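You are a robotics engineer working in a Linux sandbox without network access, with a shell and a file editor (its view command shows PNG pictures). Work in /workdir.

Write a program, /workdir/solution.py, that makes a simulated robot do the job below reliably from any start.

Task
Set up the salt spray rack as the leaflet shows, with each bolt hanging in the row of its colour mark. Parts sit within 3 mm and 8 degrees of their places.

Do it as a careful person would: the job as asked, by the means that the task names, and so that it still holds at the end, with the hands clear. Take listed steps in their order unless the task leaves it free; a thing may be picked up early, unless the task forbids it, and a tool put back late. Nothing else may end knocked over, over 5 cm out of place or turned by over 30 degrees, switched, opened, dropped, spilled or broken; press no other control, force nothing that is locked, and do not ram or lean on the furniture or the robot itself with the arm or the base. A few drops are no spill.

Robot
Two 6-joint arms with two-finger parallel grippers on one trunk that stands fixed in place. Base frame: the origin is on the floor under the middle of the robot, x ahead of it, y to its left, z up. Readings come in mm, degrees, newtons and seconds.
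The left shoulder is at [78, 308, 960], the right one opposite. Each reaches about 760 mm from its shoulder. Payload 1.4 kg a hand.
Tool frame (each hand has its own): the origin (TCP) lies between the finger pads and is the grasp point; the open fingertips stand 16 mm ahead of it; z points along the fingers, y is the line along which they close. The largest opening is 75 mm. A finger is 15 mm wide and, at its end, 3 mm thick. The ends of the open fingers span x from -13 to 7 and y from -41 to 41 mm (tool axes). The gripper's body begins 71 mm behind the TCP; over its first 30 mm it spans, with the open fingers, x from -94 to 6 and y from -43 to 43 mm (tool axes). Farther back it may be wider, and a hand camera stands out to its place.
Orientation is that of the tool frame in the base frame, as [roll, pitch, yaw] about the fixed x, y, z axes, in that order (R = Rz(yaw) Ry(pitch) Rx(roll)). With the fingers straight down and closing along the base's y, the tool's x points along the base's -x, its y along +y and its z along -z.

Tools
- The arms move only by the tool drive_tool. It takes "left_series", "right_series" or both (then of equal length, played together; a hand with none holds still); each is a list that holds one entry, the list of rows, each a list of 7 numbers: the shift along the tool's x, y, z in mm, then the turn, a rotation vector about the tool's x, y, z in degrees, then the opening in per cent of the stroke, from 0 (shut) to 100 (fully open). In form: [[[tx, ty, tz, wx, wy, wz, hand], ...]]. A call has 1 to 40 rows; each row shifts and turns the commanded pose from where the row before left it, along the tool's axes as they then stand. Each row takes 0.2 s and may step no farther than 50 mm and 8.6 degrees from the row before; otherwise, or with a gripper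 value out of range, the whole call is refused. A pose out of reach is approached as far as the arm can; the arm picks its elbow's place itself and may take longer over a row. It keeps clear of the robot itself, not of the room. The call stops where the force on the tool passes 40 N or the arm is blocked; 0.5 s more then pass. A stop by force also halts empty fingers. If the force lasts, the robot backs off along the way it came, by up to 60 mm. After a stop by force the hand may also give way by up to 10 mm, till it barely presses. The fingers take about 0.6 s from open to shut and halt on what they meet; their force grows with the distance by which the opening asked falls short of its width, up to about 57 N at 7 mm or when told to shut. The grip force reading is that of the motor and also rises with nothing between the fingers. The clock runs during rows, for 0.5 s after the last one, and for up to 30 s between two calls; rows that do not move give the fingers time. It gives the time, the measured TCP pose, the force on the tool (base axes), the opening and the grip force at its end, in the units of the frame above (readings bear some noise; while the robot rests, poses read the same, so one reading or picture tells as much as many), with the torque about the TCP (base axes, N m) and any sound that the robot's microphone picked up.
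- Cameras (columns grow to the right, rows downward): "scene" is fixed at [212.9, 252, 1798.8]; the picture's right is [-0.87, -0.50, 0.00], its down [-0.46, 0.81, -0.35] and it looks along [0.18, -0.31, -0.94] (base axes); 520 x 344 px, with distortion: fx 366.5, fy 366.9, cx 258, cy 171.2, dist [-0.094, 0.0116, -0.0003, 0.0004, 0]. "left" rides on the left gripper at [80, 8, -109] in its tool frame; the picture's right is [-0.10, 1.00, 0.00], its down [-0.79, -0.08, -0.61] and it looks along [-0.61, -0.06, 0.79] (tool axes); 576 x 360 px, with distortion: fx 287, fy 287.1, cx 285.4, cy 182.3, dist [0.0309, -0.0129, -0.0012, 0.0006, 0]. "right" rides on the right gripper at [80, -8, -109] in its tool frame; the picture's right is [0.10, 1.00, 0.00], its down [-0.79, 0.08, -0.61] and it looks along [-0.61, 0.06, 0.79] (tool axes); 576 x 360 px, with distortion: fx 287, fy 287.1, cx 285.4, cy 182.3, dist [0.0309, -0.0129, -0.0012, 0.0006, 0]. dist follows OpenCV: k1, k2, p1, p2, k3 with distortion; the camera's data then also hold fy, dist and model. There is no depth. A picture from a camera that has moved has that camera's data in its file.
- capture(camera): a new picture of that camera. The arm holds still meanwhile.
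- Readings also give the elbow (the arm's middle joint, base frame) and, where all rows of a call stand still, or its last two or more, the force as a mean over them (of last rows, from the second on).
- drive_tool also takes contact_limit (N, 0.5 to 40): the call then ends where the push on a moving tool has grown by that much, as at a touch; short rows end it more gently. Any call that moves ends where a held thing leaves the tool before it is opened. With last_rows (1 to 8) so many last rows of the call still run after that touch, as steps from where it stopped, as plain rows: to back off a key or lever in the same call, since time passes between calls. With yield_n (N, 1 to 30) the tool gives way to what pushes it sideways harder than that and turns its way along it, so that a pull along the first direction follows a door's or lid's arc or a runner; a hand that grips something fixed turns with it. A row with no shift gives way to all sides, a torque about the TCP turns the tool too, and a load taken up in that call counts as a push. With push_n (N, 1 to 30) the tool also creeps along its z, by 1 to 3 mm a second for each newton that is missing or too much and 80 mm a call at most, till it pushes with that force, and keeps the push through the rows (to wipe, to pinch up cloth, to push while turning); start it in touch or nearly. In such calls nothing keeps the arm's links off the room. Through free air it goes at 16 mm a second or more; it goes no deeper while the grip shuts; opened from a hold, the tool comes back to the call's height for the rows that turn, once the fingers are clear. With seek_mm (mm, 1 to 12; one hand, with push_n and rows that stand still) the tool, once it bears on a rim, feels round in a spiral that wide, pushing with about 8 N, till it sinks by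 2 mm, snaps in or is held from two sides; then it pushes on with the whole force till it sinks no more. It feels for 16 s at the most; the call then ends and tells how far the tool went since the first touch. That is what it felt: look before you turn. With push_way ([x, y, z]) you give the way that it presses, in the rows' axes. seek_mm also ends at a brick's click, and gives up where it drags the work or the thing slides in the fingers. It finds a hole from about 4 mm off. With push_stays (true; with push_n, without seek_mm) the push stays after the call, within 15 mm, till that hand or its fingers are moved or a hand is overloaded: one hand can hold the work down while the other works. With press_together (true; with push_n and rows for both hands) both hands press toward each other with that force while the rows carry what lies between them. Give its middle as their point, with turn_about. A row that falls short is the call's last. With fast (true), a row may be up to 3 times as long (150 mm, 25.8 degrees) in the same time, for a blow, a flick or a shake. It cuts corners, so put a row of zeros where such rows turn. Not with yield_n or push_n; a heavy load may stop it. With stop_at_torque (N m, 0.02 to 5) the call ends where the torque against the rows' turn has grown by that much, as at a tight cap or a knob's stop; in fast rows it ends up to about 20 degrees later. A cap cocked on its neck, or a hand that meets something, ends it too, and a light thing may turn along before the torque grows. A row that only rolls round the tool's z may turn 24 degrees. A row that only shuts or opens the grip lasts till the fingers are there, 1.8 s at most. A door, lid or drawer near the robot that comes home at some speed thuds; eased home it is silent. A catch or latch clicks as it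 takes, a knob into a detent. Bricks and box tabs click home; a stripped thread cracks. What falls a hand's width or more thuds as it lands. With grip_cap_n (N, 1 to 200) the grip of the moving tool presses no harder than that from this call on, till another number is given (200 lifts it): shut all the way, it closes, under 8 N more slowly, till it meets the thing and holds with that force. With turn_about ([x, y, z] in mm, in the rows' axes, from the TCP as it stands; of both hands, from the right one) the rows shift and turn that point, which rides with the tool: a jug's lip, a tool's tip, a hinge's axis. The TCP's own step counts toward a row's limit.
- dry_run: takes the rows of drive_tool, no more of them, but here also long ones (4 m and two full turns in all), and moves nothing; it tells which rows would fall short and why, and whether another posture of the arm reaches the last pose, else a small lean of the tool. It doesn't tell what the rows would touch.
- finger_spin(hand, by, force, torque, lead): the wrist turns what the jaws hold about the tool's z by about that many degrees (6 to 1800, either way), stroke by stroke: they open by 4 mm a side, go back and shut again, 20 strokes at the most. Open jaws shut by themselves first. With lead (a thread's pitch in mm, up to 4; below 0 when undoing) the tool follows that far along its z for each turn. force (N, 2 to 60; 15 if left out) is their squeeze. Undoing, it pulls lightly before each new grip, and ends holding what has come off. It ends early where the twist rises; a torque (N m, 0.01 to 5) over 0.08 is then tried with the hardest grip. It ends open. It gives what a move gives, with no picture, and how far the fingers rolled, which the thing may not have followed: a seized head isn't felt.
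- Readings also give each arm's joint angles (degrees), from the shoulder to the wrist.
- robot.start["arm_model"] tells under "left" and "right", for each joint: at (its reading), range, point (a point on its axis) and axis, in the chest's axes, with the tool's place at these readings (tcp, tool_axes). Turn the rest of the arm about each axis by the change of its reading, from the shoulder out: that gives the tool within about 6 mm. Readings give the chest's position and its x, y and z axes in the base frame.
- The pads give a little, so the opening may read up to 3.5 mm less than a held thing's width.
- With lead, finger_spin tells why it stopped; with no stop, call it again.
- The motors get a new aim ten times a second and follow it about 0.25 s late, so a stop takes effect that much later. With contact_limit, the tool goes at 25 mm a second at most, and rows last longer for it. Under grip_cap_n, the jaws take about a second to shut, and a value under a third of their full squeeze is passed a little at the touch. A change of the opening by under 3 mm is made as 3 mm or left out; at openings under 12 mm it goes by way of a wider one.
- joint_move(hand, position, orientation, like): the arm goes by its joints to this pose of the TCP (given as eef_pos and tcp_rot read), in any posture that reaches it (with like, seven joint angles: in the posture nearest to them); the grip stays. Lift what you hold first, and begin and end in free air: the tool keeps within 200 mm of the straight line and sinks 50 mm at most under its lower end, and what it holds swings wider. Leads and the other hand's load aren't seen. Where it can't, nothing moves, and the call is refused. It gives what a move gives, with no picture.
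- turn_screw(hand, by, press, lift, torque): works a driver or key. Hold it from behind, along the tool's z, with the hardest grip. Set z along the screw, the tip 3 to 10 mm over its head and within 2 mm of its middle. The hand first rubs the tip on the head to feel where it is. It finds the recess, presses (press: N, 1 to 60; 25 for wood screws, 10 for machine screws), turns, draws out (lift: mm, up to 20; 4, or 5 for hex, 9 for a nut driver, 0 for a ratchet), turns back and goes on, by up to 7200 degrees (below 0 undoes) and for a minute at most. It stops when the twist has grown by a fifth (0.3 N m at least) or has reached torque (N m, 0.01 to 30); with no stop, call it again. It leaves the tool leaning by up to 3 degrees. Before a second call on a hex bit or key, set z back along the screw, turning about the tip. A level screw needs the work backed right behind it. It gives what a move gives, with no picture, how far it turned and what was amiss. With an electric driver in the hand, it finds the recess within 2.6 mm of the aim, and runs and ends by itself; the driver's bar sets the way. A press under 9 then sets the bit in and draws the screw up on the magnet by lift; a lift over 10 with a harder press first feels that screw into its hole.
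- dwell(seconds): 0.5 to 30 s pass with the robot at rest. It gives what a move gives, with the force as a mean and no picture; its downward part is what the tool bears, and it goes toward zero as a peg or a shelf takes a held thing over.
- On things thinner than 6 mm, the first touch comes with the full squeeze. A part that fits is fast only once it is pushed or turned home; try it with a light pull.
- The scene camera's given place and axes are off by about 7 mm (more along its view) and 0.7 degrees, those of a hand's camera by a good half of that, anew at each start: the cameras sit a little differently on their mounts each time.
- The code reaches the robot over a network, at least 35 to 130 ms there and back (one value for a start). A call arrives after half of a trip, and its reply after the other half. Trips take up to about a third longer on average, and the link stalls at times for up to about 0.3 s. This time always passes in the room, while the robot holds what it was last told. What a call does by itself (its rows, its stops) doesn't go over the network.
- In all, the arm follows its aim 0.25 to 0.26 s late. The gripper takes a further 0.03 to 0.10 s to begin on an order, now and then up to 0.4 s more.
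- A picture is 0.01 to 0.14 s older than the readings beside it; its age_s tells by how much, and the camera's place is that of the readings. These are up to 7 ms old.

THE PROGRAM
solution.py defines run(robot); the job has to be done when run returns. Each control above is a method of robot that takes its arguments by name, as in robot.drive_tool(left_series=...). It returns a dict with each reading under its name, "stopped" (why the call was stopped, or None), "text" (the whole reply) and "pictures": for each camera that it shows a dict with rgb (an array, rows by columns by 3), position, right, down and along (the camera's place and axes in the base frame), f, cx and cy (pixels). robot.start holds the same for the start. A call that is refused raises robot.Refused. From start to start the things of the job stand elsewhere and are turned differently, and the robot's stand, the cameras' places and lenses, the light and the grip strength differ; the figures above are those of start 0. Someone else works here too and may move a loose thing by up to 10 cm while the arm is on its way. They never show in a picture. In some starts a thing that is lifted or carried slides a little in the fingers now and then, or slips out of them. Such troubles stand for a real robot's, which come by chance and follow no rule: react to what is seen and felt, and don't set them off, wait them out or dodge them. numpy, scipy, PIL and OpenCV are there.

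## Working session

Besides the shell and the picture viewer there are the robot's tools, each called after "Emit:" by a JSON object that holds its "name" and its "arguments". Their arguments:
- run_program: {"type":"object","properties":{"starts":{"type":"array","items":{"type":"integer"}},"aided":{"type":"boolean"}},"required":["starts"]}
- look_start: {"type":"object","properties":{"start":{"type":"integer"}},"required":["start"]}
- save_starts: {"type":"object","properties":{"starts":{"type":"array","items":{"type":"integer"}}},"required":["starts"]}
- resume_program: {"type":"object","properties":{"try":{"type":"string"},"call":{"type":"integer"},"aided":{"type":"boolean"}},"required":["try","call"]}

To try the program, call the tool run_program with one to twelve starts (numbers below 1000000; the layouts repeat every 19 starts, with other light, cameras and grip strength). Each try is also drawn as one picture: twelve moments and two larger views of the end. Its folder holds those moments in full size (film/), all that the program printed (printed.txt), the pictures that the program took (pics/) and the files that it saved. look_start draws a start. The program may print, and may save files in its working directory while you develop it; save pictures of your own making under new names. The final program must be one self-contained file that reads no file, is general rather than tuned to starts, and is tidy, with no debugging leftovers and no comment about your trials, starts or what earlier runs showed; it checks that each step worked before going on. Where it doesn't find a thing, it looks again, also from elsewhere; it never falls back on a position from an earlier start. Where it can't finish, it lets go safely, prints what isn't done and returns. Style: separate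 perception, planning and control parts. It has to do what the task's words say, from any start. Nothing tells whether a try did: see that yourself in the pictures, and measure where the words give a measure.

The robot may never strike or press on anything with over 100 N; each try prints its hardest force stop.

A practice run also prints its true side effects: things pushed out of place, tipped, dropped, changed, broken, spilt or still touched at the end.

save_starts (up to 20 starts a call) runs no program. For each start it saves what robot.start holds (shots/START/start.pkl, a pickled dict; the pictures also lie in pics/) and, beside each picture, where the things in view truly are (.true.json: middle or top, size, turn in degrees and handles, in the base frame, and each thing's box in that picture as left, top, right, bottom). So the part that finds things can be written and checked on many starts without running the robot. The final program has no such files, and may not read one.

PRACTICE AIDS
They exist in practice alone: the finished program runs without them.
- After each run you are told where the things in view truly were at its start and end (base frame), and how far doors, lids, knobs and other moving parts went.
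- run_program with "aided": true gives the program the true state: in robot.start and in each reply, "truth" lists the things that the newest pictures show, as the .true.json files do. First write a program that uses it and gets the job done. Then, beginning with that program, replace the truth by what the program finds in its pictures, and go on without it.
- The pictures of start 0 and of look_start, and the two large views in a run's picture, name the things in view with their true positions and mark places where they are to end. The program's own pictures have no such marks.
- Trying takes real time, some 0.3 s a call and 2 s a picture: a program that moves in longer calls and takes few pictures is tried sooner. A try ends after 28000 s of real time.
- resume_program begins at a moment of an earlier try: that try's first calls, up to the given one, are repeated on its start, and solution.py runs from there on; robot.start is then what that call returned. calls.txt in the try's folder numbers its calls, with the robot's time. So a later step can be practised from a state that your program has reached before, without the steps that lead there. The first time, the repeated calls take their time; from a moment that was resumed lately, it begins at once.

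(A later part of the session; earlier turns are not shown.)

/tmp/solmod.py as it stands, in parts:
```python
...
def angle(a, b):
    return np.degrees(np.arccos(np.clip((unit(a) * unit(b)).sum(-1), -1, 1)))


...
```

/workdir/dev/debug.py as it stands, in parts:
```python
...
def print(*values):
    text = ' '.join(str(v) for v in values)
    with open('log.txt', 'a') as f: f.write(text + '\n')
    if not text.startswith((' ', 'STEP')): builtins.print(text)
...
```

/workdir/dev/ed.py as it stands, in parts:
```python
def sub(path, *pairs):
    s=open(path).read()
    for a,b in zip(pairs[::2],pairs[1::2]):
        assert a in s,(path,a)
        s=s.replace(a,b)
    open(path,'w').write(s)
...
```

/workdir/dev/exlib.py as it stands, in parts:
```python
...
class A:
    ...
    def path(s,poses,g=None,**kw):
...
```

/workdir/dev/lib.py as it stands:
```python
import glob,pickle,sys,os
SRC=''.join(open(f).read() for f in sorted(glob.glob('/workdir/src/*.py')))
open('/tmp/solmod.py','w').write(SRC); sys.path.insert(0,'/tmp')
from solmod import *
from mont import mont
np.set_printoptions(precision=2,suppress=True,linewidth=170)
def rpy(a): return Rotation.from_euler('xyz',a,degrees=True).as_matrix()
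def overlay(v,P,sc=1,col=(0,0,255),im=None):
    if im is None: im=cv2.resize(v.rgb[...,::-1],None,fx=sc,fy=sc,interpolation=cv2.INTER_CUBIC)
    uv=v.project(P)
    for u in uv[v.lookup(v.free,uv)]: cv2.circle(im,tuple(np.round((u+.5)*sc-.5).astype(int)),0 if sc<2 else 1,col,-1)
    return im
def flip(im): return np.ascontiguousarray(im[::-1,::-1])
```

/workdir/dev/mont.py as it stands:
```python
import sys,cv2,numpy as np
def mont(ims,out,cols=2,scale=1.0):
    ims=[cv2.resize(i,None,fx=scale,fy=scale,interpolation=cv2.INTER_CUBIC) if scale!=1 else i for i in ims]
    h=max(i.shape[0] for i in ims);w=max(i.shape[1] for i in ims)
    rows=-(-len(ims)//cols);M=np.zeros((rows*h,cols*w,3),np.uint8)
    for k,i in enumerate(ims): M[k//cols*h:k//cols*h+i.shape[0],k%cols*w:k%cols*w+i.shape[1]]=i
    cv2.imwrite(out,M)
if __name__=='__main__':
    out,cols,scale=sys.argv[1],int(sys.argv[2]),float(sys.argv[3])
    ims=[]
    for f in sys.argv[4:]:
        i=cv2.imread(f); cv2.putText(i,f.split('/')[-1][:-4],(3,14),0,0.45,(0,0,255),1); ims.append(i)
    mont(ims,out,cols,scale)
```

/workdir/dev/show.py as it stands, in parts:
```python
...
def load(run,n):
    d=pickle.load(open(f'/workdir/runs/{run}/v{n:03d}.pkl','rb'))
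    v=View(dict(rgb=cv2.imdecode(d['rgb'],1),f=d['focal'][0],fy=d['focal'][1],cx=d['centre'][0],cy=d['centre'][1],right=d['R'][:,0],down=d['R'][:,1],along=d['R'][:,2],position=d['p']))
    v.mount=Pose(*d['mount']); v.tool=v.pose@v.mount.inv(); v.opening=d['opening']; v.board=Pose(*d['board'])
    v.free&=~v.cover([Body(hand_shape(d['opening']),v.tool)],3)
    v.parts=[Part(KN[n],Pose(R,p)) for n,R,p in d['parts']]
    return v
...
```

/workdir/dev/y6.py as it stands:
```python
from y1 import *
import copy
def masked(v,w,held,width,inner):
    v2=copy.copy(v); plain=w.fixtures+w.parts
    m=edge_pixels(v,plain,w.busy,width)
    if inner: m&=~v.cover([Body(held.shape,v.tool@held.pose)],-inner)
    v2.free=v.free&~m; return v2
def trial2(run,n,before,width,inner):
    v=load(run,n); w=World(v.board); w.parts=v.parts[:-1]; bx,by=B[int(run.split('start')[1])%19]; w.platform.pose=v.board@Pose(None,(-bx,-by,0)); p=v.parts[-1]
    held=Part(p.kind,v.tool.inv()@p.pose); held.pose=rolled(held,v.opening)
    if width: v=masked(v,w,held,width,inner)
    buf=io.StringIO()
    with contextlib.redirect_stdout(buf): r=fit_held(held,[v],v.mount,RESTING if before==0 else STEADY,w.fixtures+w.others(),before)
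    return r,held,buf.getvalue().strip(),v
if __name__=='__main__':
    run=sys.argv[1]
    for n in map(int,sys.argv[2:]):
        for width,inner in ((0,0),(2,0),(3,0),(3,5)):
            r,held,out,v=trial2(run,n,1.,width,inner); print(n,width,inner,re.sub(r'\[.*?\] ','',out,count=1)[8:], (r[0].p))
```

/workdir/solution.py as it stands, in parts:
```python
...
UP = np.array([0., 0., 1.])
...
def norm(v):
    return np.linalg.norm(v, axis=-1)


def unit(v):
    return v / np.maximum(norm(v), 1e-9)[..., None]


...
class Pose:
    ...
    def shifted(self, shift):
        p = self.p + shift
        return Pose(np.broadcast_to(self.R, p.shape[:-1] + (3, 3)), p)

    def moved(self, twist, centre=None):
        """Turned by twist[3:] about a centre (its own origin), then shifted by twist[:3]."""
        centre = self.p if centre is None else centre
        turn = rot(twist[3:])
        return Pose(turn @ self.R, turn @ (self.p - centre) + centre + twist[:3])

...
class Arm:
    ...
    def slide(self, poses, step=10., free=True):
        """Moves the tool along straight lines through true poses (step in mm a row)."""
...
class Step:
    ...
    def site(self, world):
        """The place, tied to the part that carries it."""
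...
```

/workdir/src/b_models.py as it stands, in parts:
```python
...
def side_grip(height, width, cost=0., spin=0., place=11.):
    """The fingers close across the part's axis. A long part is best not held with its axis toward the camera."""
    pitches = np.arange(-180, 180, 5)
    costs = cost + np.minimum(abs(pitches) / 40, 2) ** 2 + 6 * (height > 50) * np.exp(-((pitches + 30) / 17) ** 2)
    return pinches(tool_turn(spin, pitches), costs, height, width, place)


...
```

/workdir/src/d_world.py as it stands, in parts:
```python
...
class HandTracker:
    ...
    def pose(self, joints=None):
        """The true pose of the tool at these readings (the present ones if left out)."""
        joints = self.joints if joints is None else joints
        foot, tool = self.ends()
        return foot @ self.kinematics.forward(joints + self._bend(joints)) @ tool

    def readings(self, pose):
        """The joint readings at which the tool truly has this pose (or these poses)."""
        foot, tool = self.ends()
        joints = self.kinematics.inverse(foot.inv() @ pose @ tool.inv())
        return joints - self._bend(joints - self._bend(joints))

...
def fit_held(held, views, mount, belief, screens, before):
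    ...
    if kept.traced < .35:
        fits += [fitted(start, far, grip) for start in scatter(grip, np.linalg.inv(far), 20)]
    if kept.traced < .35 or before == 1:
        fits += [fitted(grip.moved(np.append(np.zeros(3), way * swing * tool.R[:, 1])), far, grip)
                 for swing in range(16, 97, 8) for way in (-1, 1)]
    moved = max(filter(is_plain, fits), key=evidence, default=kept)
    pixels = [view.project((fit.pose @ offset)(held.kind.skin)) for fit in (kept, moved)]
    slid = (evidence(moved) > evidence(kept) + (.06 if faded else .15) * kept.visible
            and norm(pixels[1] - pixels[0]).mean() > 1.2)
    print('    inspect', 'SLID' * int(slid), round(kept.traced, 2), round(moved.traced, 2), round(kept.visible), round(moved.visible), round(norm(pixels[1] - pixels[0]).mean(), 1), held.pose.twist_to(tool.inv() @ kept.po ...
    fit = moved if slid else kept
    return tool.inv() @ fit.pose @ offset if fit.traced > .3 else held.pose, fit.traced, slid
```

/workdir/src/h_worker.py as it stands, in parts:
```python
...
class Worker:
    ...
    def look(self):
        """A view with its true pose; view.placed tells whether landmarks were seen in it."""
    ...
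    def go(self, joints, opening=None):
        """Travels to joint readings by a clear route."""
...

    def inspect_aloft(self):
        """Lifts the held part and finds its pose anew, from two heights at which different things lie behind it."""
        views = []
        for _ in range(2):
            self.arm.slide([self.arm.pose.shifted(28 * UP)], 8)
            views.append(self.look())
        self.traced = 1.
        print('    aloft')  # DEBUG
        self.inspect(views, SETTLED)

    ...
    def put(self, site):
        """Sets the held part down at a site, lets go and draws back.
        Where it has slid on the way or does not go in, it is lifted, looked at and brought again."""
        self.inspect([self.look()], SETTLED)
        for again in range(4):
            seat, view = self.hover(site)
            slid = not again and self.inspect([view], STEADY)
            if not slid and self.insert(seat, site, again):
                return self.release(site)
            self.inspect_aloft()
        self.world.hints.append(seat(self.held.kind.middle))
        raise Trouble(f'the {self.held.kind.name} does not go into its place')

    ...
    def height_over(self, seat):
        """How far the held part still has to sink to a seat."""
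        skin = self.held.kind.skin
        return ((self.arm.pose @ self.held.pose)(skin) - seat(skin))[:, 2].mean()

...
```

```bash
cd /workdir; cat dev/y8.py; cat dev/show.py
```

```text
from y6 import *
import os
def carries(run):
    L=open(f'/workdir/runs/{run}/log.txt').read().split('\n'); cur=None; out=[]
    for i,(a,b) in enumerate(zip(L,L[1:])):
        if 'gripped' in a: cur=dict(n=[],fails=0,slid=0); out.append(cur)
        if cur is not None and a.startswith('    look') and b.startswith('    inspect'):
            forced=L[i-1].startswith('    lower') and cur['fails']>0
            cur['fails']+=L[i-1].startswith('    lower'); cur['slid']+='SLID' in b
            cur['n'].append((int(a.split()[1]),L[i-1].startswith('    lower'),forced))
    return [c for c in out if c['n']]
def replay(run,c,width,inner,limit=9):
    pose=None; before=0; res=[]
    for k,(n,low,forced) in enumerate(c['n'][:limit]):
        v=load(run,n); w=World(v.board); w.parts=v.parts[:-1]; bx,by=B[int(run.split('start')[1])%19]; w.platform.pose=v.board@Pose(None,(-bx,-by,0)); p=v.parts[-1]
        held=Part(p.kind,pose or v.tool.inv()@p.pose); held.pose=rolled(held,v.opening)
        v2=masked(v,w,held,width,inner) if width else v
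        buf=io.StringIO()
        with contextlib.redirect_stdout(buf): pose,before,slid=fit_held(held,[v2],v.mount,RESTING if k==0 or low else SETTLED if k==1 else STEADY,w.fixtures+w.others(),1. if forced else before)
        d=(v.tool@pose).p-(v.tool@held.pose).p
        res.append((n,pose,before,slid,d,p.kind.name))
    return res
def heavy_tip(k):
    BOLT.shape=bolt_shape()
    for _ in range(k): BOLT.shape.ring(7.4,2)
if __name__=='__main__':
    run=sys.argv[1]
    for c in carries(run):
        if c['fails']<3: continue
        print('carry',c['n'][0][0],c['fails'])
        for tip in (0,1,2):
          for width,inner in ((0,0),(2,0)):
            heavy_tip(tip)
            print(' tip',tip,'w',width,' | '.join(f"{n}{'S'*int(s)} {b:.2f} {p.p[0]:.1f},{p.p[2]:.1f}" for n,p,b,s,d,_ in replay(run,c,width,inner)))
from lib import *
KN={k.name:k for k in KINDS}
def load(run,n):
    d=pickle.load(open(f'/workdir/runs/{run}/v{n:03d}.pkl','rb'))
    v=View(dict(rgb=cv2.imdecode(d['rgb'],1),f=d['focal'][0],fy=d['focal'][1],cx=d['centre'][0],cy=d['centre'][1],right=d['R'][:,0],down=d['R'][:,1],along=d['R'][:,2],position=d['p']))
    v.mount=Pose(*d['mount']); v.tool=v.pose@v.mount.inv(); v.opening=d['opening']; v.board=Pose(*d['board'])
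    v.free&=~v.cover([Body(hand_shape(d['opening']),v.tool)],3)
    v.parts=[Part(KN[n],Pose(R,p)) for n,R,p in d['parts']]
    return v
def crop(v,bodies,centre=None,half=(70,70),sc=4,both=True):
    raw=cv2.resize(v.rgb[...,::-1],None,fx=sc,fy=sc,interpolation=cv2.INTER_CUBIC); im=raw.copy()
    for b in bodies: overlay(v,b.edges(v.pose.p)[0],sc,im=im)
    c=v.project(v.tool(vec(0,0,30)) if centre is None else centre).astype(int)
    c=np.clip(c,half,np.array([576,360])-half)
    cut=lambda a:flip(a[(c[1]-half[1])*sc:(c[1]+half[1])*sc,(c[0]-half[0])*sc:(c[0]+half[0])*sc])
    return np.vstack([cut(raw),cut(im)]) if both else cut(im)
if __name__=='__main__':
    run=sys.argv[1]; ims=[]; full='-f' in sys.argv
    for n in [int(a) for a in sys.argv[2:] if a[0]!='-']:
        v=load(run,n); bodies=v.parts+[Body(base_shape(),v.board)]
        if full:
            im=cv2.resize(v.rgb[...,::-1],None,fx=1.,fy=1.)
            if '-r' not in sys.argv:
                for b in bodies: overlay(v,b.edges(v.pose.p)[0],1,im=im)
            im=flip(im)
        else: im=crop(v,bodies,half=(45,55))
        cv2.putText(im,str(n),(4,18),0,.6,(0,255,255),2); ims.append(im)
    k=3 if full else 5
    while len(ims)%k and len(ims)>k: ims.append(0*ims[0])
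    cv2.imwrite('/workdir/v/a.png',np.vstack([np.hstack(ims[i:i+k]) for i in range(0,len(ims),k)]))
```

```bash
cd /workdir; cat > dev/z1.py <<'E'
import glob,re
rows=[]
for f in sorted(glob.glob('/workdir/runs/0[12]*/log.txt')):
    L=open(f).read().split('\n'); step=''
    for i,a in enumerate(L):
        if a.startswith('STEP'): step=a[5:20]
        if 'SLID' in a:
            t=a.split()
            try: kt,mt,kv,mv=map(float,t[2:6])
            except: continue
            gain=mt*mv/max(kt*kv,1)
            # what came next
            nxt=[]
            for b in L[i+1:i+60]:
                if b.startswith('STEP'): break
                if b.startswith('      seen'): nxt.append('x')
                if 'SLID' in b: nxt.append('S')
                if b.startswith('    placed'): nxt.append('P')
            rows.append((gain,f.split('/')[3],step,kt,mt,kv,mv,a[a.rfind('['):],''.join(nxt),L[i+1].strip() if 'held err' in L[i+1] else ''))
rows=[r for r in rows if r[1]>='019']
print(len(rows))
for r in sorted(rows)[:28]: print(round(r[0],2),*r[1:])
E
python dev/z1.py | cut -c1-190
```

```text
198
0.99 025_start121 a zinc bolt (-3 0.59 0.86 81.0 55.0 [ 8.    6.81 16.07 -3.17 15.37 -4.86] xxSxxxx held err [  8.79   5.46 -11.01] tilt 13.2 2
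1.07 023_start140 a yellow bolt ( 0.52 0.67 47.0 39.0 [-3.8   0.61  3.68 -0.19 -1.38 -0.21] xxxxxxxxxSSx 
1.07 023_start140 a yellow bolt ( 0.49 0.66 49.0 39.0 [-6.4   0.3   3.95 -0.02 -3.62 -0.03] xxxSxxxSxxxxxx 
1.08 022_start136 a zinc bolt (34 0.47 0.79 25.0 16.0 [-0.54 -0.61  8.98  0.1   4.38 -0.03] SP 
1.08 025_start140 a zinc bolt (34 0.54 0.62 117.0 110.0 [-6.75 -1.58  4.19  1.17 -3.73  0.43] P held err [ 0.64 -1.58 -3.98] tilt 3.8 1
1.09 023_start140 a yellow bolt ( 0.5 0.64 47.0 40.0 [-3.76  0.43  3.46 -0.16 -1.43 -0.11] xxxSxxxxxxxxx 
1.1 025_start121 a yellow bolt ( 0.5 0.61 121.0 109.0 [-10.74   2.4    2.22  -2.07  -9.99  -1.17] P held err [ 0.8  -0.   -2.15] tilt 10.5 11
1.1 019_start117 a post (-44.0,  0.51 0.59 64.0 61.0 [ 0.49 -0.13  0.74  0.08  0.68 -0.18] P 
1.1 022_start121 a black bolt (- 0.51 0.65 60.0 52.0 [-3.19  0.59  2.48 -0.38 -1.86 -0.15] xP 
1.11 024_start130 a zinc bolt (34 0.56 0.62 64.0 64.0 [-1.78 -0.3   1.86  0.14 -1.22 -0.36] xP 
1.11 022_start130 the funnel (28. 0.55 0.65 100.0 94.0 [-0.7  -0.02 -2.47  0.33  0.44  0.44] xxxxSxxxxxxSxx 
1.12 023_start130 a post (44.0, - 0.59 0.67 56.0 55.0 [-0.22  0.13  1.87 -0.77 -2.17 -0.31] xP 
1.12 023_start142 a yellow bolt ( 0.68 0.76 63.0 63.0 [-1.92  0.23  1.91 -0.14 -3.46  0.17] P 
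1.12 023_start130 a zinc bolt (-3 0.58 0.64 64.0 65.0 [ 0.82  0.28  0.18 -0.12  3.59  0.32] xP 
1.12 020_start132 a yellow bolt ( 0.58 0.64 58.0 59.0 [ 2.81 -0.53 -1.29  0.55  2.21 -0.41] xSxP 
1.13 025_start140 a zinc bolt (-3 0.48 0.55 70.0 69.0 [ 0.34  0.92  2.2  -0.33  3.95 -1.32] P held err [ 0.2   0.73 -0.28] tilt 81.4 83
1.13 022_start135 a zinc bolt (34 0.53 0.6 61.0 61.0 [-0.98 -0.56  0.82  0.64 -2.16  0.59] SP 
1.14 020_start132 a yellow bolt ( 0.5 0.61 59.0 55.0 [-8.42  1.06  1.14 -1.59 -8.82  1.17] xP 
1.14 020_start121 a black bolt (3 0.57 0.65 59.0 59.0 [ 2.89 -0.25  0.15  0.14  3.43 -0.63] P 
1.14 022_start121 a black bolt (3 0.57 0.65 59.0 59.0 [-0.96  0.06  1.24 -0.13 -2.17  0.06] P 
1.14 019_start130 a zinc bolt (34 0.56 0.64 64.0 64.0 [2.39 0.04 0.19 0.07 3.28 0.27] P 
1.15 022_start130 a yellow bolt ( 0.61 0.7 66.0 66.0 [-0.55  0.42  2.71  0.07 -0.03  0.37] xP 
1.15 019_start122 a zinc bolt (34 0.47 0.55 61.0 60.0 [-2.   -0.22  1.4   0.56 -2.98  0.22] SxSxP 
1.16 020_start125 a zinc bolt (34 0.52 0.79 21.0 16.0 [ 3.32 -0.29 10.47  0.08  8.36 -0.28] SP 
1.16 019_start124 a nut (-35.0, - 0.59 0.64 41.0 44.0 [ 2.49 -0.17  2.39 -0.14 11.56 -0.13] xP 
1.17 019_start130 a zinc bolt (34 0.54 0.63 64.0 64.0 [-1.8  -0.11  0.99  0.07 -1.98 -0.09] SP 
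1.17 022_start130 a black bolt (3 0.54 0.63 65.0 65.0 [-1.44  0.12  1.34 -0.05 -0.29 -0.04] xP 
1.17 023_start143 a nut (-35.0, - 0.6 0.65 39.0 42.0 [ 4.95 -0.59 -0.92  2.05 16.72  2.  ] xP 
```

```bash
cd /workdir/dev; cat > z2.py <<'E'
from lib import *
import glob,os,collections
rows=[]
for f in sorted(glob.glob('/workdir/runs/0[12]*/log.txt')):
    run=f.split('/')[3]
    if run<'016': continue
    L=open(f).read().split('\n'); cur=None
    for i,a in enumerate(L):
        if a.startswith('STEP'): step=a; cur=None
        if a.startswith('  hop'): goal=a.rstrip().endswith('goal'); hop=a
        if 'gripped' in a: cur=dict(run=run,step=step,goal=goal,fails=0,n=None,hop=hop); rows.append(cur)
        if cur and a.startswith('    look') and cur['n'] is None: cur['n']=int(a.split()[1])
        if cur and a.startswith('      seen'): cur['fails']+=1
out=collections.defaultdict(list)
for r in rows:
    p=f"/workdir/runs/{r['run']}/v{r['n'] or 0:03d}.pkl"
    if not r['goal'] or not os.path.exists(p): continue
    d=pickle.load(open(p,'rb')); name,R,pp=d['parts'][-1]
    if name=='bolt':
        head=pp+R[:,2]*55; a=angle(d['p']-head,R[:,2]); out['bolt',int(a//5*5)].append(r['fails'])
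    else: out[name,0].append(r['fails'])
for k in sorted(out): v=np.array(out[k]); print(k,len(v),'mean',v.mean().round(2),'>=3:',(v>=3).sum(),sorted(v)[-6:])
E
python z2.py
```

```text
('bolt', 0) 2 mean 0.0 >=3: 0 [np.int64(0), np.int64(0)]
('bolt', 5) 1 mean 0.0 >=3: 0 [np.int64(0)]
('bolt', 15) 1 mean 0.0 >=3: 0 [np.int64(0)]
('bolt', 20) 4 mean 20.0 >=3: 2 [np.int64(0), np.int64(0), np.int64(16), np.int64(64)]
('bolt', 25) 1 mean 5.0 >=3: 1 [np.int64(5)]
('bolt', 30) 5 mean 0.2 >=3: 0 [np.int64(0), np.int64(0), np.int64(0), np.int64(0), np.int64(1)]
('bolt', 35) 7 mean 1.29 >=3: 1 [np.int64(0), np.int64(0), np.int64(0), np.int64(0), np.int64(0), np.int64(9)]
('bolt', 40) 16 mean 2.12 >=3: 3 [np.int64(0), np.int64(0), np.int64(0), np.int64(6), np.int64(10), np.int64(18)]
('bolt', 45) 14 mean 0.29 >=3: 1 [np.int64(0), np.int64(0), np.int64(0), np.int64(0), np.int64(0), np.int64(4)]
('bolt', 50) 22 mean 0.14 >=3: 0 [np.int64(0), np.int64(0), np.int64(0), np.int64(0), np.int64(1), np.int64(2)]
('bolt', 55) 22 mean 0.0 >=3: 0 [np.int64(0), np.int64(0), np.int64(0), np.int64(0), np.int64(0), np.int64(0)]
('bolt', 60) 14 mean 0.0 >=3: 0 [np.int64(0), np.int64(0), np.int64(0), np.int64(0), np.int64(0), np.int64(0)]
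('bolt', 65) 31 mean 0.03 >=3: 0 [np.int64(0), np.int64(0), np.int64(0), np.int64(0), np.int64(0), np.int64(1)]
('bolt', 70) 26 mean 0.0 >=3: 0 [np.int64(0), np.int64(0), np.int64(0), np.int64(0), np.int64(0), np.int64(0)]
('bolt', 75) 20 mean 0.0 >=3: 0 [np.int64(0), np.int64(0), np.int64(0), np.int64(0), np.int64(0), np.int64(0)]
('bolt', 80) 33 mean 0.67 >=3: 1 [np.int64(1), np.int64(1), np.int64(1), np.int64(1), np.int64(1), np.int64(17)]
('bolt', 85) 23 mean 0.57 >=3: 2 [np.int64(0), np.int64(1), np.int64(1), np.int64(2), np.int64(3), np.int64(6)]
('bolt', 90) 4 mean 0.0 >=3: 0 [np.int64(0), np.int64(0), np.int64(0), np.int64(0)]
('bolt', 100) 3 mean 0.0 >=3: 0 [np.int64(0), np.int64(0), np.int64(0)]
('bolt', 105) 4 mean 5.25 >=3: 1 [np.int64(0), np.int64(1), np.int64(1), np.int64(19)]
('bolt', 110) 4 mean 0.25 >=3: 0 [np.int64(0), np.int64(0), np.int64(0), np.int64(1)]
('deck', 0) 43 mean 0.0 >=3: 0 [np.int64(0), np.int64(0), np.int64(0), np.int64(0), np.int64(0), np.int64(0)]
('funnel', 0) 49 mean 2.31 >=3: 7 [np.int64(16), np.int64(16), np.int64(16), np.int64(16), np.int64(16), np.int64(16)]
('nut', 0) 86 mean 0.12 >=3: 2 [np.int64(0), np.int64(0), np.int64(0), np.int64(1), np.int64(4), np.int64(5)]
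('post', 0) 168 mean 0.16 >=3: 1 [np.int64(2), np.int64(2), np.int64(2), np.int64(2), np.int64(2), np.int64(4)]
('tube', 0) 42 mean 0.71 >=3: 3 [np.int64(1), np.int64(2), np.int64(2), np.int64(6), np.int64(6), np.int64(11)]
```

```bash
cd /workdir/dev; cp -r ../src ../old/src_025; cat > e1.py <<'E'
from ed import *
sub('/workdir/src/b_models.py', "6 * (height > 50) * np.exp(-((pitches + 30) / 17) ** 2)", "7 * (height > 50) * np.exp(-((pitches + 30) / 24) ** 2)")
sub('/workdir/src/d_world.py', """            and norm(pixels[1] - pixels[0]).mean() > 1.2)""",
"""            and moved.traced * moved.visible > 1.1 * kept.traced * kept.visible
            and norm(pixels[1] - pixels[0]).mean() > 1.2)""")
sub('/workdir/src/h_worker.py', '''    def inspect_aloft(self):
        """Lifts the held part and finds its pose anew, from two heights at which different things lie behind it."""
        views = []
        for _ in range(2):
            self.arm.slide([self.arm.pose.shifted(28 * UP)], 8)
            views.append(self.look())
        self.traced = 1.
''', '''    def inspect_aloft(self, lift):
        """Lifts the held part and finds its pose anew, from two places at which different things lie behind it."""
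        arm = self.arm
        arm.slide([arm.pose.shifted(lift * UP)], 8)
        views = [self.look()]
        inward = unit((arm.kinematics.foot - arm.pose.p) * [1, 1, 0])
        self.go(self.tracker.readings(arm.pose.shifted(30 * (UP + inward))))
        views.append(self.look())
        self.traced = 1.
''', "            self.inspect_aloft()\n", "            self.inspect_aloft(site.depth + 24 - self.height_over(seat))\n")
E
python e1.py; cat ed.py; cd ..; bash dev/build.sh; grep -n "or True" solution.py; cat src/f_plan.py; cd dev; timeout 560 python w3.py 7 14 3 2>&1 | tail -50 | cut -c1-150
```

```text
def sub(path, *pairs):
    s=open(path).read()
    for a,b in zip(pairs[::2],pairs[1::2]):
        assert a in s,(path,a)
        s=s.replace(a,b)
    open(path,'w').write(s)
def cut(path,start,end,new):
    s=open(path).read(); a=s.index(start); b=s.index(end,a) if end else len(s)
    open(path,'w').write(s[:a]+new+s[b:])


# ======================================================================================
# Planning: clearance and routes
# ======================================================================================

CROWDED = 1000.
CEILING, HEADROOM = 850., 75.
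GAPS = (((2, .5), (4, 1.5), (8, 2)), ((2, 2), (6, 5), (12, 8)), ((6, 5), (12, 11), (22, 20)))


def crowding(relief, tool, opening, side):
    """A cost for hand poses: nothing in free space, a little near things, CROWDED in collision."""
    cost = np.zeros(len(tool.p))
    for group, levels in enumerate(GAPS):
        open_ = np.flatnonzero(cost < CROWDED)
        placed = tool[open_](hand_probes(opening[open_] if np.ndim(opening) else opening, side, [group]))
        for (aside, below), price in zip(levels[::-1], (1., 4., CROWDED)):
            near = (relief.gap(placed, aside) < below).any(1)
            open_, placed = open_[near], placed[near]
            cost[open_] += price
    return cost


def arm_is_clear(relief, kinematics, joints, headroom=HEADROOM):
    """Whether wrist and forearm keep well clear at these joint angles, and the camera of the upper arm."""
    tool, elbow, wrist = kinematics.links(joints)
    housing = tool(vec(-HAND_ASIDE, 0, -HAND))
    out = unit((wrist - kinematics.foot) * [1, 1, 0])
    points = np.stack([housing, housing + 45 * out, wrist, (wrist + housing) / 2 + 45 * out, (wrist + elbow) / 2], -2)
    return (relief.gap(points, 44) > 45).all(-1) & (kinematics.headroom(joints) > headroom)


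def joint_line(a, b, step):
    return np.linspace(a, b, 2 + int(np.abs(b - a).max() / step))


def plan_route(relief, tracker, start, goal, opening, load=None):
    """Joint waypoints from start to goal that keep clear and travel above the loose things."""
    kinematics = tracker.kinematics
    outline = np.vstack([hand_probes(opening, kinematics.side)[::3]] + ([] if load is None else [load]))
    headroom = min(HEADROOM, kinematics.headroom(start), kinematics.headroom(goal)) - 4

    def price(a, b):
        joints = joint_line(a, b, 1.5)
        tool = tracker.pose(joints)
        points = tool(outline)
        cost = crowding(relief, tool, opening, kinematics.side)
        cost += CROWDED * ~arm_is_clear(relief, kinematics, joints, headroom)
        if load is not None:
            held = tool(load)
            cost += CROWDED * (relief.gap(held, 2) < 1).any(1) + 4 * (relief.gap(held, 12) < 12).any(1)
        travel = np.diff(points, axis=0)
        low = np.clip((CEILING - points[1:, :, 2]) / 20, 0, 2)
        return (norm(travel).max(1).sum() / 100 + (low * norm(travel[..., :2])).max(1).sum() / 15
                + cost[1:-1].sum() * (1 if cost[1:-1].max(initial=0) >= CROWDED else .3))

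    def stops(joints):
        pose = tracker.pose(joints)
        inward = unit((kinematics.foot - pose.p) * [1, 1, 0])
        shifts = [rise * UP + back * inward for rise in (30, 65, 100, 140) for back in (0, .8 * rise)]
        found = tracker.readings(pose.shifted(np.array(shifts)))
        return [(joints, 0.)] + [(q, price(joints, q)) for q in found[kinematics.slack(found) > 1]]

    best = (price(start, goal), [start, goal])
    if best[0] > 1 + norm(tracker.pose(start).p - tracker.pose(goal).p) / 70:
        pairs = sorted(((ca + cb, a, b) for a, ca in stops(start) for b, cb in stops(goal)), key=lambda pair: pair[0])
        for ends, a, b in pairs:
            if ends + 1 < best[0]:
                middle = (a + b) / 2
                high = vec(middle[0], 10, 80, 65, 90, middle[5])
                best = min(best, (ends + price(a, b), [start, a, b, goal]), key=lambda option: option[0])
                if best[0] >= CROWDED / 20:
                    best = min(best, (ends + price(a, high) + price(high, b), [start, a, high, b, goal]),
                               key=lambda option: option[0])
    return best[1] if best[0] < CROWDED else None
L 7 1 22s bolt:24/w27/t29
L 7 -1 27s bolt:64/w16/t22>fl85 11/w28/t50
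L 14 1 15s bolt:21/w27/t24 | bolt:22/w28/t15/s12 | tube:39/w32/t51>fl90 6/w32/t35
L 14 -1 24s nut:29/w24/t15/narrow | bolt:26/w27/t18 | tube:39/w32/t51>fl90 6/w32/t35
L 3 1 45s nut:39/w28/t30/s12 | nut:47/w28/t20>fl25 1/w24/t0 | bolt:31/w28/t30 | bolt:23/w27/t33
L 3 -1 45s nut:47/w28/t20>fl25 1/w24/t0 | nut:47/w14/t20>fl45 1/w24/t0 | bolt:21/w27/t25
```

Emit:
{"name": "run_program", "arguments": {"starts": [159,147,155,167,146,144]}}

```text
start 159: the program ran to its end; ended at 769 s after 439 calls; force stops 0; side effects: none; picture: runs/026_start159/film.png
truly, at the start (base frame, mm): plated sample nut middle [308.0, -172.0, 759.0], turned -109.0 degrees; plated sample nut middle [489.0, -124.0, 759.0], turned 59.0 degrees; rack post middle [280.0, 365.0, 792.0], turned -90.0 degrees; rack post middle [280.0, 313.0, 792.0], turned -90.0 degrees; rack post middle [280.0, 261.0, 792.0], turned -90.0 degrees; rack post middle [280.0, 209.0, 792.0], turned -90.0 degrees; rack deck middle [410.0, 290.0, 775.0], turned -90.0 degrees; zinc sample bolt middle [369.0, -343.0, 782.0], turned -16.0 degrees; zinc sample bolt middle [548.0, -241.0, 750.0], turned 40.0 degrees; yellow sample bolt middle [189.0, -163.0, 770.0], turned 135.0 degrees; yellow sample bolt middle [240.0, -423.0, 770.0], turned -123.0 degrees; black sample bolt middle [337.0, -240.0, 782.0], turned -87.0 degrees; black sample bolt middle [338.0, -417.0, 770.0], turned 128.0 degrees; fog collector tube middle [513.0, -321.0, 782.0], turned 42.0 degrees; fog collector funnel middle [203.0, -312.0, 764.0], turned -15.0 degrees; salt spray rack base middle [360.0, 15.0, 770.0], turned -90.0 degrees
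truly, at the end (base frame, mm): plated sample nut middle [325.0, -57.0, 775.0], turned -91.0 degrees; plated sample nut middle [325.0, -103.0, 775.0], turned 30.0 degrees; rack post middle [404.0, -13.0, 796.0], turned -150.0 degrees; rack post middle [316.0, 137.0, 796.0], turned -119.0 degrees; rack post middle [316.0, -13.0, 796.0], turned -122.0 degrees; rack post middle [404.0, 137.0, 796.0], turned -105.0 degrees; rack deck middle [360.0, 61.0, 839.0], turned -90.0 degrees; zinc sample bolt middle [394.0, 107.0, 812.0], turned 31.0 degrees; zinc sample bolt middle [326.0, 106.0, 812.0], turned 150.0 degrees; yellow sample bolt middle [326.0, 61.0, 812.0], turned 150.0 degrees; yellow sample bolt middle [394.0, 62.0, 812.0], turned -31.0 degrees; black sample bolt middle [326.0, 16.0, 812.0], turned -31.0 degrees; black sample bolt middle [394.0, 16.0, 812.0], turned -149.0 degrees; fog collector tube middle [388.0, -83.0, 799.0], turned 72.0 degrees; fog collector funnel middle [389.0, -82.0, 854.0], turned -75.0 degrees; orange cloth middle [479.0, -482.0, 761.0], its own corners [[546.0, -455.0, 757.0], [526.0, -567.0, 762.0], [533.0, -511.0, 792.0], [442.0, -396.0, 741.0]], 22% lying open
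Trouble with a yellow bolt: the bolt is not where it was
Trouble with a yellow bolt: a move was stopped: stopped in row 4 (right hand): the held thing left the tool; the commanded pose is now the measured one
The rack is set up.

start 147: the program ran to its end; ended at 549 s after 308 calls; force stops 0; side effects: none; picture: runs/026_start147/film.png
truly, at the start (base frame, mm): plated sample nut middle [466.0, -228.0, 759.0], turned -84.0 degrees; plated sample nut middle [366.0, -379.0, 747.0], turned -42.0 degrees; rack post middle [430.0, 315.0, 792.0], turned -90.0 degrees; rack post middle [430.0, 263.0, 792.0], turned -90.0 degrees; rack post middle [430.0, 211.0, 792.0], turned -90.0 degrees; rack post middle [430.0, 159.0, 792.0], turned -90.0 degrees; rack deck middle [560.0, 240.0, 775.0], turned -90.0 degrees; zinc sample bolt middle [362.0, -264.0, 751.0], turned -24.0 degrees; zinc sample bolt middle [489.0, -304.0, 782.0], turned 143.0 degrees; yellow sample bolt middle [662.0, -164.0, 770.0], turned -85.0 degrees; yellow sample bolt middle [568.0, -390.0, 782.0], turned -95.0 degrees; black sample bolt middle [478.0, -508.0, 750.0], turned 14.0 degrees; black sample bolt middle [356.0, -349.0, 751.0], turned -38.0 degrees; fog collector tube middle [683.0, -226.0, 779.0], turned 75.0 degrees; fog collector funnel middle [667.0, -381.0, 764.0], turned -91.0 degrees; orange cloth middle [629.0, -532.0, 761.0], its own corners [[696.0, -505.0, 757.0], [676.0, -617.0, 762.0], [683.0, -561.0, 792.0], [592.0, -446.0, 741.0]], 22% lying open
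truly, at the end (base frame, mm): plated sample nut middle [475.0, -109.0, 775.0], turned -30.0 degrees; plated sample nut middle [476.0, -153.0, 775.0], turned -30.0 degrees; rack post middle [467.0, -63.0, 796.0], turned -137.0 degrees; rack post middle [467.0, 87.0, 796.0], turned -123.0 degrees; rack post middle [555.0, 87.0, 796.0], turned -102.0 degrees; rack post middle [555.0, -63.0, 796.0], turned -102.0 degrees; rack deck middle [511.0, 12.0, 839.0], turned -90.0 degrees; zinc sample bolt middle [362.0, -542.0, 750.0], turned -109.0 degrees; zinc sample bolt middle [545.0, 57.0, 812.0], turned -151.0 degrees; yellow sample bolt middle [662.0, -164.0, 770.0], turned -85.0 degrees; yellow sample bolt middle [568.0, -390.0, 782.0], turned -95.0 degrees; black sample bolt middle [478.0, -508.0, 750.0], turned 14.0 degrees; black sample bolt middle [356.0, -349.0, 750.0], turned -41.0 degrees; fog collector tube middle [683.0, -226.0, 779.0], turned 75.0 degrees; fog collector funnel middle [667.0, -381.0, 764.0], turned -91.0 degrees
Trouble with a zinc bolt: the bolt has moved
Trouble with a zinc bolt: a move was stopped: stopped in row 23 (right hand): the held thing left the tool; the commanded pose is now the measured one
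Trouble with a zinc bolt: the fingers missed the part
Trouble with a zinc bolt: the fingers missed the part
Trouble with a zinc bolt: the hand does not fit where the bolt is to go
Trouble with a zinc bolt: a move was stopped: stopped in row 5 (right hand): the held thing left the tool; the commanded pose is now the measured one
Trouble with a zinc bolt: a move was stopped: it was out of reach
Giving up: debug cap
Not done: a zinc bolt
Not done: a yellow bolt
Not done: a yellow bolt
Not done: a black bolt
Not done: a black bolt
Not done: the collector tube
Not done: the funnel
The rack is not finished.

start 155: the program ran to its end; ended at 1023 s after 536 calls; force stops 0; side effects: none; picture: runs/026_start155/film.png
truly, at the start (base frame, mm): plated sample nut middle [310.0, -444.0, 752.0], turned -88.0 degrees; plated sample nut middle [608.0, -412.0, 752.0], turned -83.0 degrees; rack post middle [380.0, 265.0, 792.0], turned -90.0 degrees; rack post middle [380.0, 213.0, 792.0], turned -90.0 degrees; rack post middle [380.0, 161.0, 792.0], turned -90.0 degrees; rack post middle [380.0, 109.0, 792.0], turned -90.0 degrees; rack deck middle [510.0, 190.0, 775.0], turned -90.0 degrees; zinc sample bolt middle [495.0, -453.0, 782.0], turned 8.0 degrees; zinc sample bolt middle [371.0, -194.0, 782.0], turned 92.0 degrees; yellow sample bolt middle [445.0, -392.0, 782.0], turned -168.0 degrees; yellow sample bolt middle [277.0, -479.0, 750.0], turned 86.0 degrees; black sample bolt middle [314.0, -261.0, 750.0], turned 163.0 degrees; black sample bolt middle [625.0, -467.0, 770.0], turned -25.0 degrees; fog collector tube middle [431.0, -316.0, 794.0], turned 38.0 degrees; fog collector funnel middle [604.0, -273.0, 764.0], turned 133.0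 degrees; salt spray rack base middle [460.0, -85.0, 770.0], turned -90.0 degrees
truly, at the end (base frame, mm): plated sample nut middle [423.0, -204.0, 775.0], turned -90.0 degrees; plated sample nut middle [424.0, -158.0, 775.0], turned 87.0 degrees; rack post middle [416.0, 38.0, 796.0], turned -121.0 degrees; rack post middle [505.0, 37.0, 796.0], turned -106.0 degrees; rack post middle [416.0, -113.0, 796.0], turned -105.0 degrees; rack post middle [504.0, -113.0, 796.0], turned -105.0 degrees; rack deck middle [461.0, -38.0, 839.0], turned -90.0 degrees; zinc sample bolt middle [495.0, 7.0, 812.0], turned 91.0 degrees; zinc sample bolt middle [427.0, 8.0, 812.0], turned 151.0 degrees; yellow sample bolt middle [496.0, -38.0, 812.0], turned -147.0 degrees; yellow sample bolt middle [428.0, -38.0, 812.0], turned 31.0 degrees; black sample bolt middle [427.0, -83.0, 812.0], turned -91.0 degrees; black sample bolt middle [495.0, -83.0, 812.0], turned 30.0 degrees; fog collector tube middle [488.0, -183.0, 799.0], turned 52.0 degrees; fog collector funnel middle [489.0, -184.0, 854.0], turned 149.0 degrees; orange cloth middle [579.0, -582.0, 761.0], its own corners [[646.0, -555.0, 757.0], [626.0, -667.0, 762.0], [633.0, -611.0, 792.0], [542.0, -496.0, 741.0]], 22% lying open
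Trouble with a nut: the nut does not show where it was set down
Trouble with a yellow bolt: the bolt does not show where it was set down
The rack is set up.

start 167: the program ran to its end; ended at 728 s after 413 calls; force stops 0; side effects: none; picture: runs/026_start167/film.png
truly, at the start (base frame, mm): plated sample nut middle [424.0, -411.0, 759.0], turned 91.0 degrees; plated sample nut middle [313.0, -450.0, 747.0], turned -19.0 degrees; rack post middle [280.0, 315.0, 792.0], turned -90.0 degrees; rack post middle [280.0, 263.0, 792.0], turned -90.0 degrees; rack post middle [280.0, 211.0, 792.0], turned -90.0 degrees; rack post middle [280.0, 159.0, 792.0], turned -90.0 degrees; rack deck middle [410.0, 240.0, 775.0], turned -90.0 degrees; zinc sample bolt middle [267.0, -175.0, 782.0], turned -90.0 degrees; zinc sample bolt middle [528.0, -169.0, 770.0], turned -129.0 degrees; yellow sample bolt middle [404.0, -212.0, 782.0], turned 89.0 degrees; black sample bolt middle [529.0, -326.0, 750.0], turned 32.0 degrees; black sample bolt middle [194.0, -211.0, 750.0], turned -122.0 degrees; fog collector tube middle [194.0, -140.0, 782.0], turned -9.0 degrees; fog collector funnel middle [216.0, -316.0, 764.0], turned 176.0 degrees; salt spray rack base middle [360.0, -35.0, 770.0], turned -90.0 degrees; salt spray rack work board middle [360.0, -35.0, 761.0], turned -90.0 degrees
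truly, at the end (base frame, mm): plated sample nut middle [325.0, -109.0, 775.0], turned -150.0 degrees; plated sample nut middle [325.0, -154.0, 775.0], turned 90.0 degrees; rack post middle [317.0, -63.0, 796.0], turned -150.0 degrees; rack post middle [316.0, 87.0, 796.0], turned -121.0 degrees; rack post middle [404.0, 87.0, 796.0], turned -90.0 degrees; rack post middle [405.0, -63.0, 796.0], turned -105.0 degrees; rack deck middle [360.0, 11.0, 839.0], turned -90.0 degrees; zinc sample bolt middle [327.0, 57.0, 812.0], turned -91.0 degrees; zinc sample bolt middle [394.0, 57.0, 812.0], turned -151.0 degrees; yellow sample bolt middle [394.0, 12.0, 812.0], turned 90.0 degrees; yellow sample bolt middle [326.0, 11.0, 812.0], turned -89.0 degrees; black sample bolt middle [394.0, -33.0, 812.0], turned 89.0 degrees; black sample bolt middle [326.0, -34.0, 812.0], turned -151.0 degrees; fog collector tube middle [388.0, -133.0, 799.0], turned 22.0 degrees; fog collector funnel middle [388.0, -132.0, 854.0], turned -109.0 degrees; orange cloth middle [479.0, -532.0, 761.0], its own corners [[546.0, -505.0, 757.0], [526.0, -617.0, 762.0], [533.0, -561.0, 792.0], [441.0, -446.0, 741.0]], 22% lying open
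The rack is set up.

start 146: the program ran to its end; ended at 606 s after 353 calls; force stops 0; side effects: none; picture: runs/026_start146/film.png
truly, at the start (base frame, mm): plated sample nut middle [369.0, -170.0, 759.0], turned 29.0 degrees; plated sample nut middle [600.0, -308.0, 754.0], turned -138.0 degrees; rack post middle [380.0, 315.0, 792.0], turned -90.0 degrees; rack post middle [380.0, 263.0, 792.0], turned -90.0 degrees; rack post middle [380.0, 211.0, 792.0], turned -90.0 degrees; rack post middle [380.0, 159.0, 792.0], turned -90.0 degrees; rack deck middle [510.0, 240.0, 775.0], turned -90.0 degrees; zinc sample bolt middle [384.0, -252.0, 782.0], turned -39.0 degrees; zinc sample bolt middle [343.0, -314.0, 782.0], turned 106.0 degrees; yellow sample bolt middle [385.0, -456.0, 770.0], turned -116.0 degrees; yellow sample bolt middle [570.0, -204.0, 782.0], turned 159.0 degrees; black sample bolt middle [601.0, -136.0, 770.0], turned -142.0 degrees; black sample bolt middle [292.0, -321.0, 770.0], turned 177.0 degrees; fog collector tube middle [313.0, -443.0, 782.0], turned -28.0 degrees; fog collector funnel middle [385.0, -395.0, 778.0], turned -90.0 degrees; salt spray rack base middle [460.0, -35.0, 770.0], turned -90.0 degrees
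truly, at the end (base frame, mm): plated sample nut middle [426.0, -110.0, 775.0], turned 30.0 degrees; plated sample nut middle [425.0, -154.0, 775.0], turned -148.0 degrees; rack post middle [418.0, -63.0, 796.0], turned -134.0 degrees; rack post middle [417.0, 86.0, 796.0], turned -120.0 degrees; rack post middle [506.0, 87.0, 796.0], turned -104.0 degrees; rack post middle [506.0, -63.0, 796.0], turned -119.0 degrees; rack deck middle [462.0, 11.0, 839.0], turned -90.0 degrees; zinc sample bolt middle [496.0, 56.0, 812.0], turned 30.0 degrees; zinc sample bolt middle [428.0, 57.0, 812.0], turned 149.0 degrees; yellow sample bolt middle [427.0, 11.0, 812.0], turned -29.0 degrees; yellow sample bolt middle [496.0, 12.0, 812.0], turned 150.0 degrees; black sample bolt middle [495.0, -34.0, 812.0], turned -89.0 degrees; black sample bolt middle [428.0, -33.0, 812.0], turned -150.0 degrees; fog collector tube middle [490.0, -133.0, 799.0], turned 16.0 degrees; fog collector funnel middle [491.0, -133.0, 854.0], turned -61.0 degrees; orange cloth middle [579.0, -532.0, 761.0], its own corners [[646.0, -505.0, 757.0], [626.0, -617.0, 762.0], [633.0, -561.0, 792.0], [542.0, -446.0, 741.0]], 22% lying open
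The rack is set up.

start 144: the program ran to its end; ended at 589 s after 345 calls; force stops 0; side effects: none; picture: runs/026_start144/film.png
truly, at the start (base frame, mm): plated sample nut middle [435.0, -345.0, 759.0], turned 171.0 degrees; plated sample nut middle [637.0, -446.0, 747.0], turned 28.0 degrees; rack post middle [380.0, 265.0, 792.0], turned -90.0 degrees; rack post middle [380.0, 213.0, 792.0], turned -90.0 degrees; rack post middle [380.0, 161.0, 792.0], turned -90.0 degrees; rack post middle [380.0, 109.0, 792.0], turned -90.0 degrees; rack deck middle [510.0, 190.0, 775.0], turned -90.0 degrees; zinc sample bolt middle [324.0, -511.0, 770.0], turned -49.0 degrees; zinc sample bolt middle [370.0, -196.0, 782.0], turned 144.0 degrees; yellow sample bolt middle [627.0, -226.0, 750.0], turned 56.0 degrees; yellow sample bolt middle [297.0, -195.0, 770.0], turned -123.0 degrees; black sample bolt middle [447.0, -440.0, 782.0], turned -10.0 degrees; black sample bolt middle [634.0, -306.0, 750.0], turned -60.0 degrees; fog collector tube middle [294.0, -265.0, 782.0], turned -160.0 degrees; fog collector funnel middle [331.0, -410.0, 776.0], turned 171.0 degrees; salt spray rack base middle [460.0, -85.0, 770.0], turned -90.0 degrees
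truly, at the end (base frame, mm): plated sample nut middle [425.0, -159.0, 775.0], turned 150.0 degrees; plated sample nut middle [425.0, -205.0, 775.0], turned 30.0 degrees; rack post middle [416.0, 36.0, 796.0], turned -120.0 degrees; rack post middle [504.0, 37.0, 796.0], turned -105.0 degrees; rack post middle [416.0, -114.0, 796.0], turned -120.0 degrees; rack post middle [504.0, -114.0, 796.0], turned -120.0 degrees; rack deck middle [460.0, -39.0, 839.0], turned -90.0 degrees; zinc sample bolt middle [495.0, 6.0, 812.0], turned 28.0 degrees; zinc sample bolt middle [427.0, 6.0, 812.0], turned 150.0 degrees; yellow sample bolt middle [427.0, -38.0, 812.0], turned 149.0 degrees; yellow sample bolt middle [495.0, -38.0, 812.0], turned 149.0 degrees; black sample bolt middle [494.0, -84.0, 812.0], turned 30.0 degrees; black sample bolt middle [427.0, -83.0, 812.0], turned -30.0 degrees; fog collector tube middle [488.0, -183.0, 799.0], turned -158.0 degrees; fog collector funnel middle [489.0, -183.0, 854.0], turned -157.0 degrees; orange cloth middle [579.0, -582.0, 761.0], its own corners [[646.0, -555.0, 757.0], [626.0, -667.0, 762.0], [633.0, -611.0, 792.0], [542.0, -496.0, 741.0]], 22% lying open
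The rack is set up.
```

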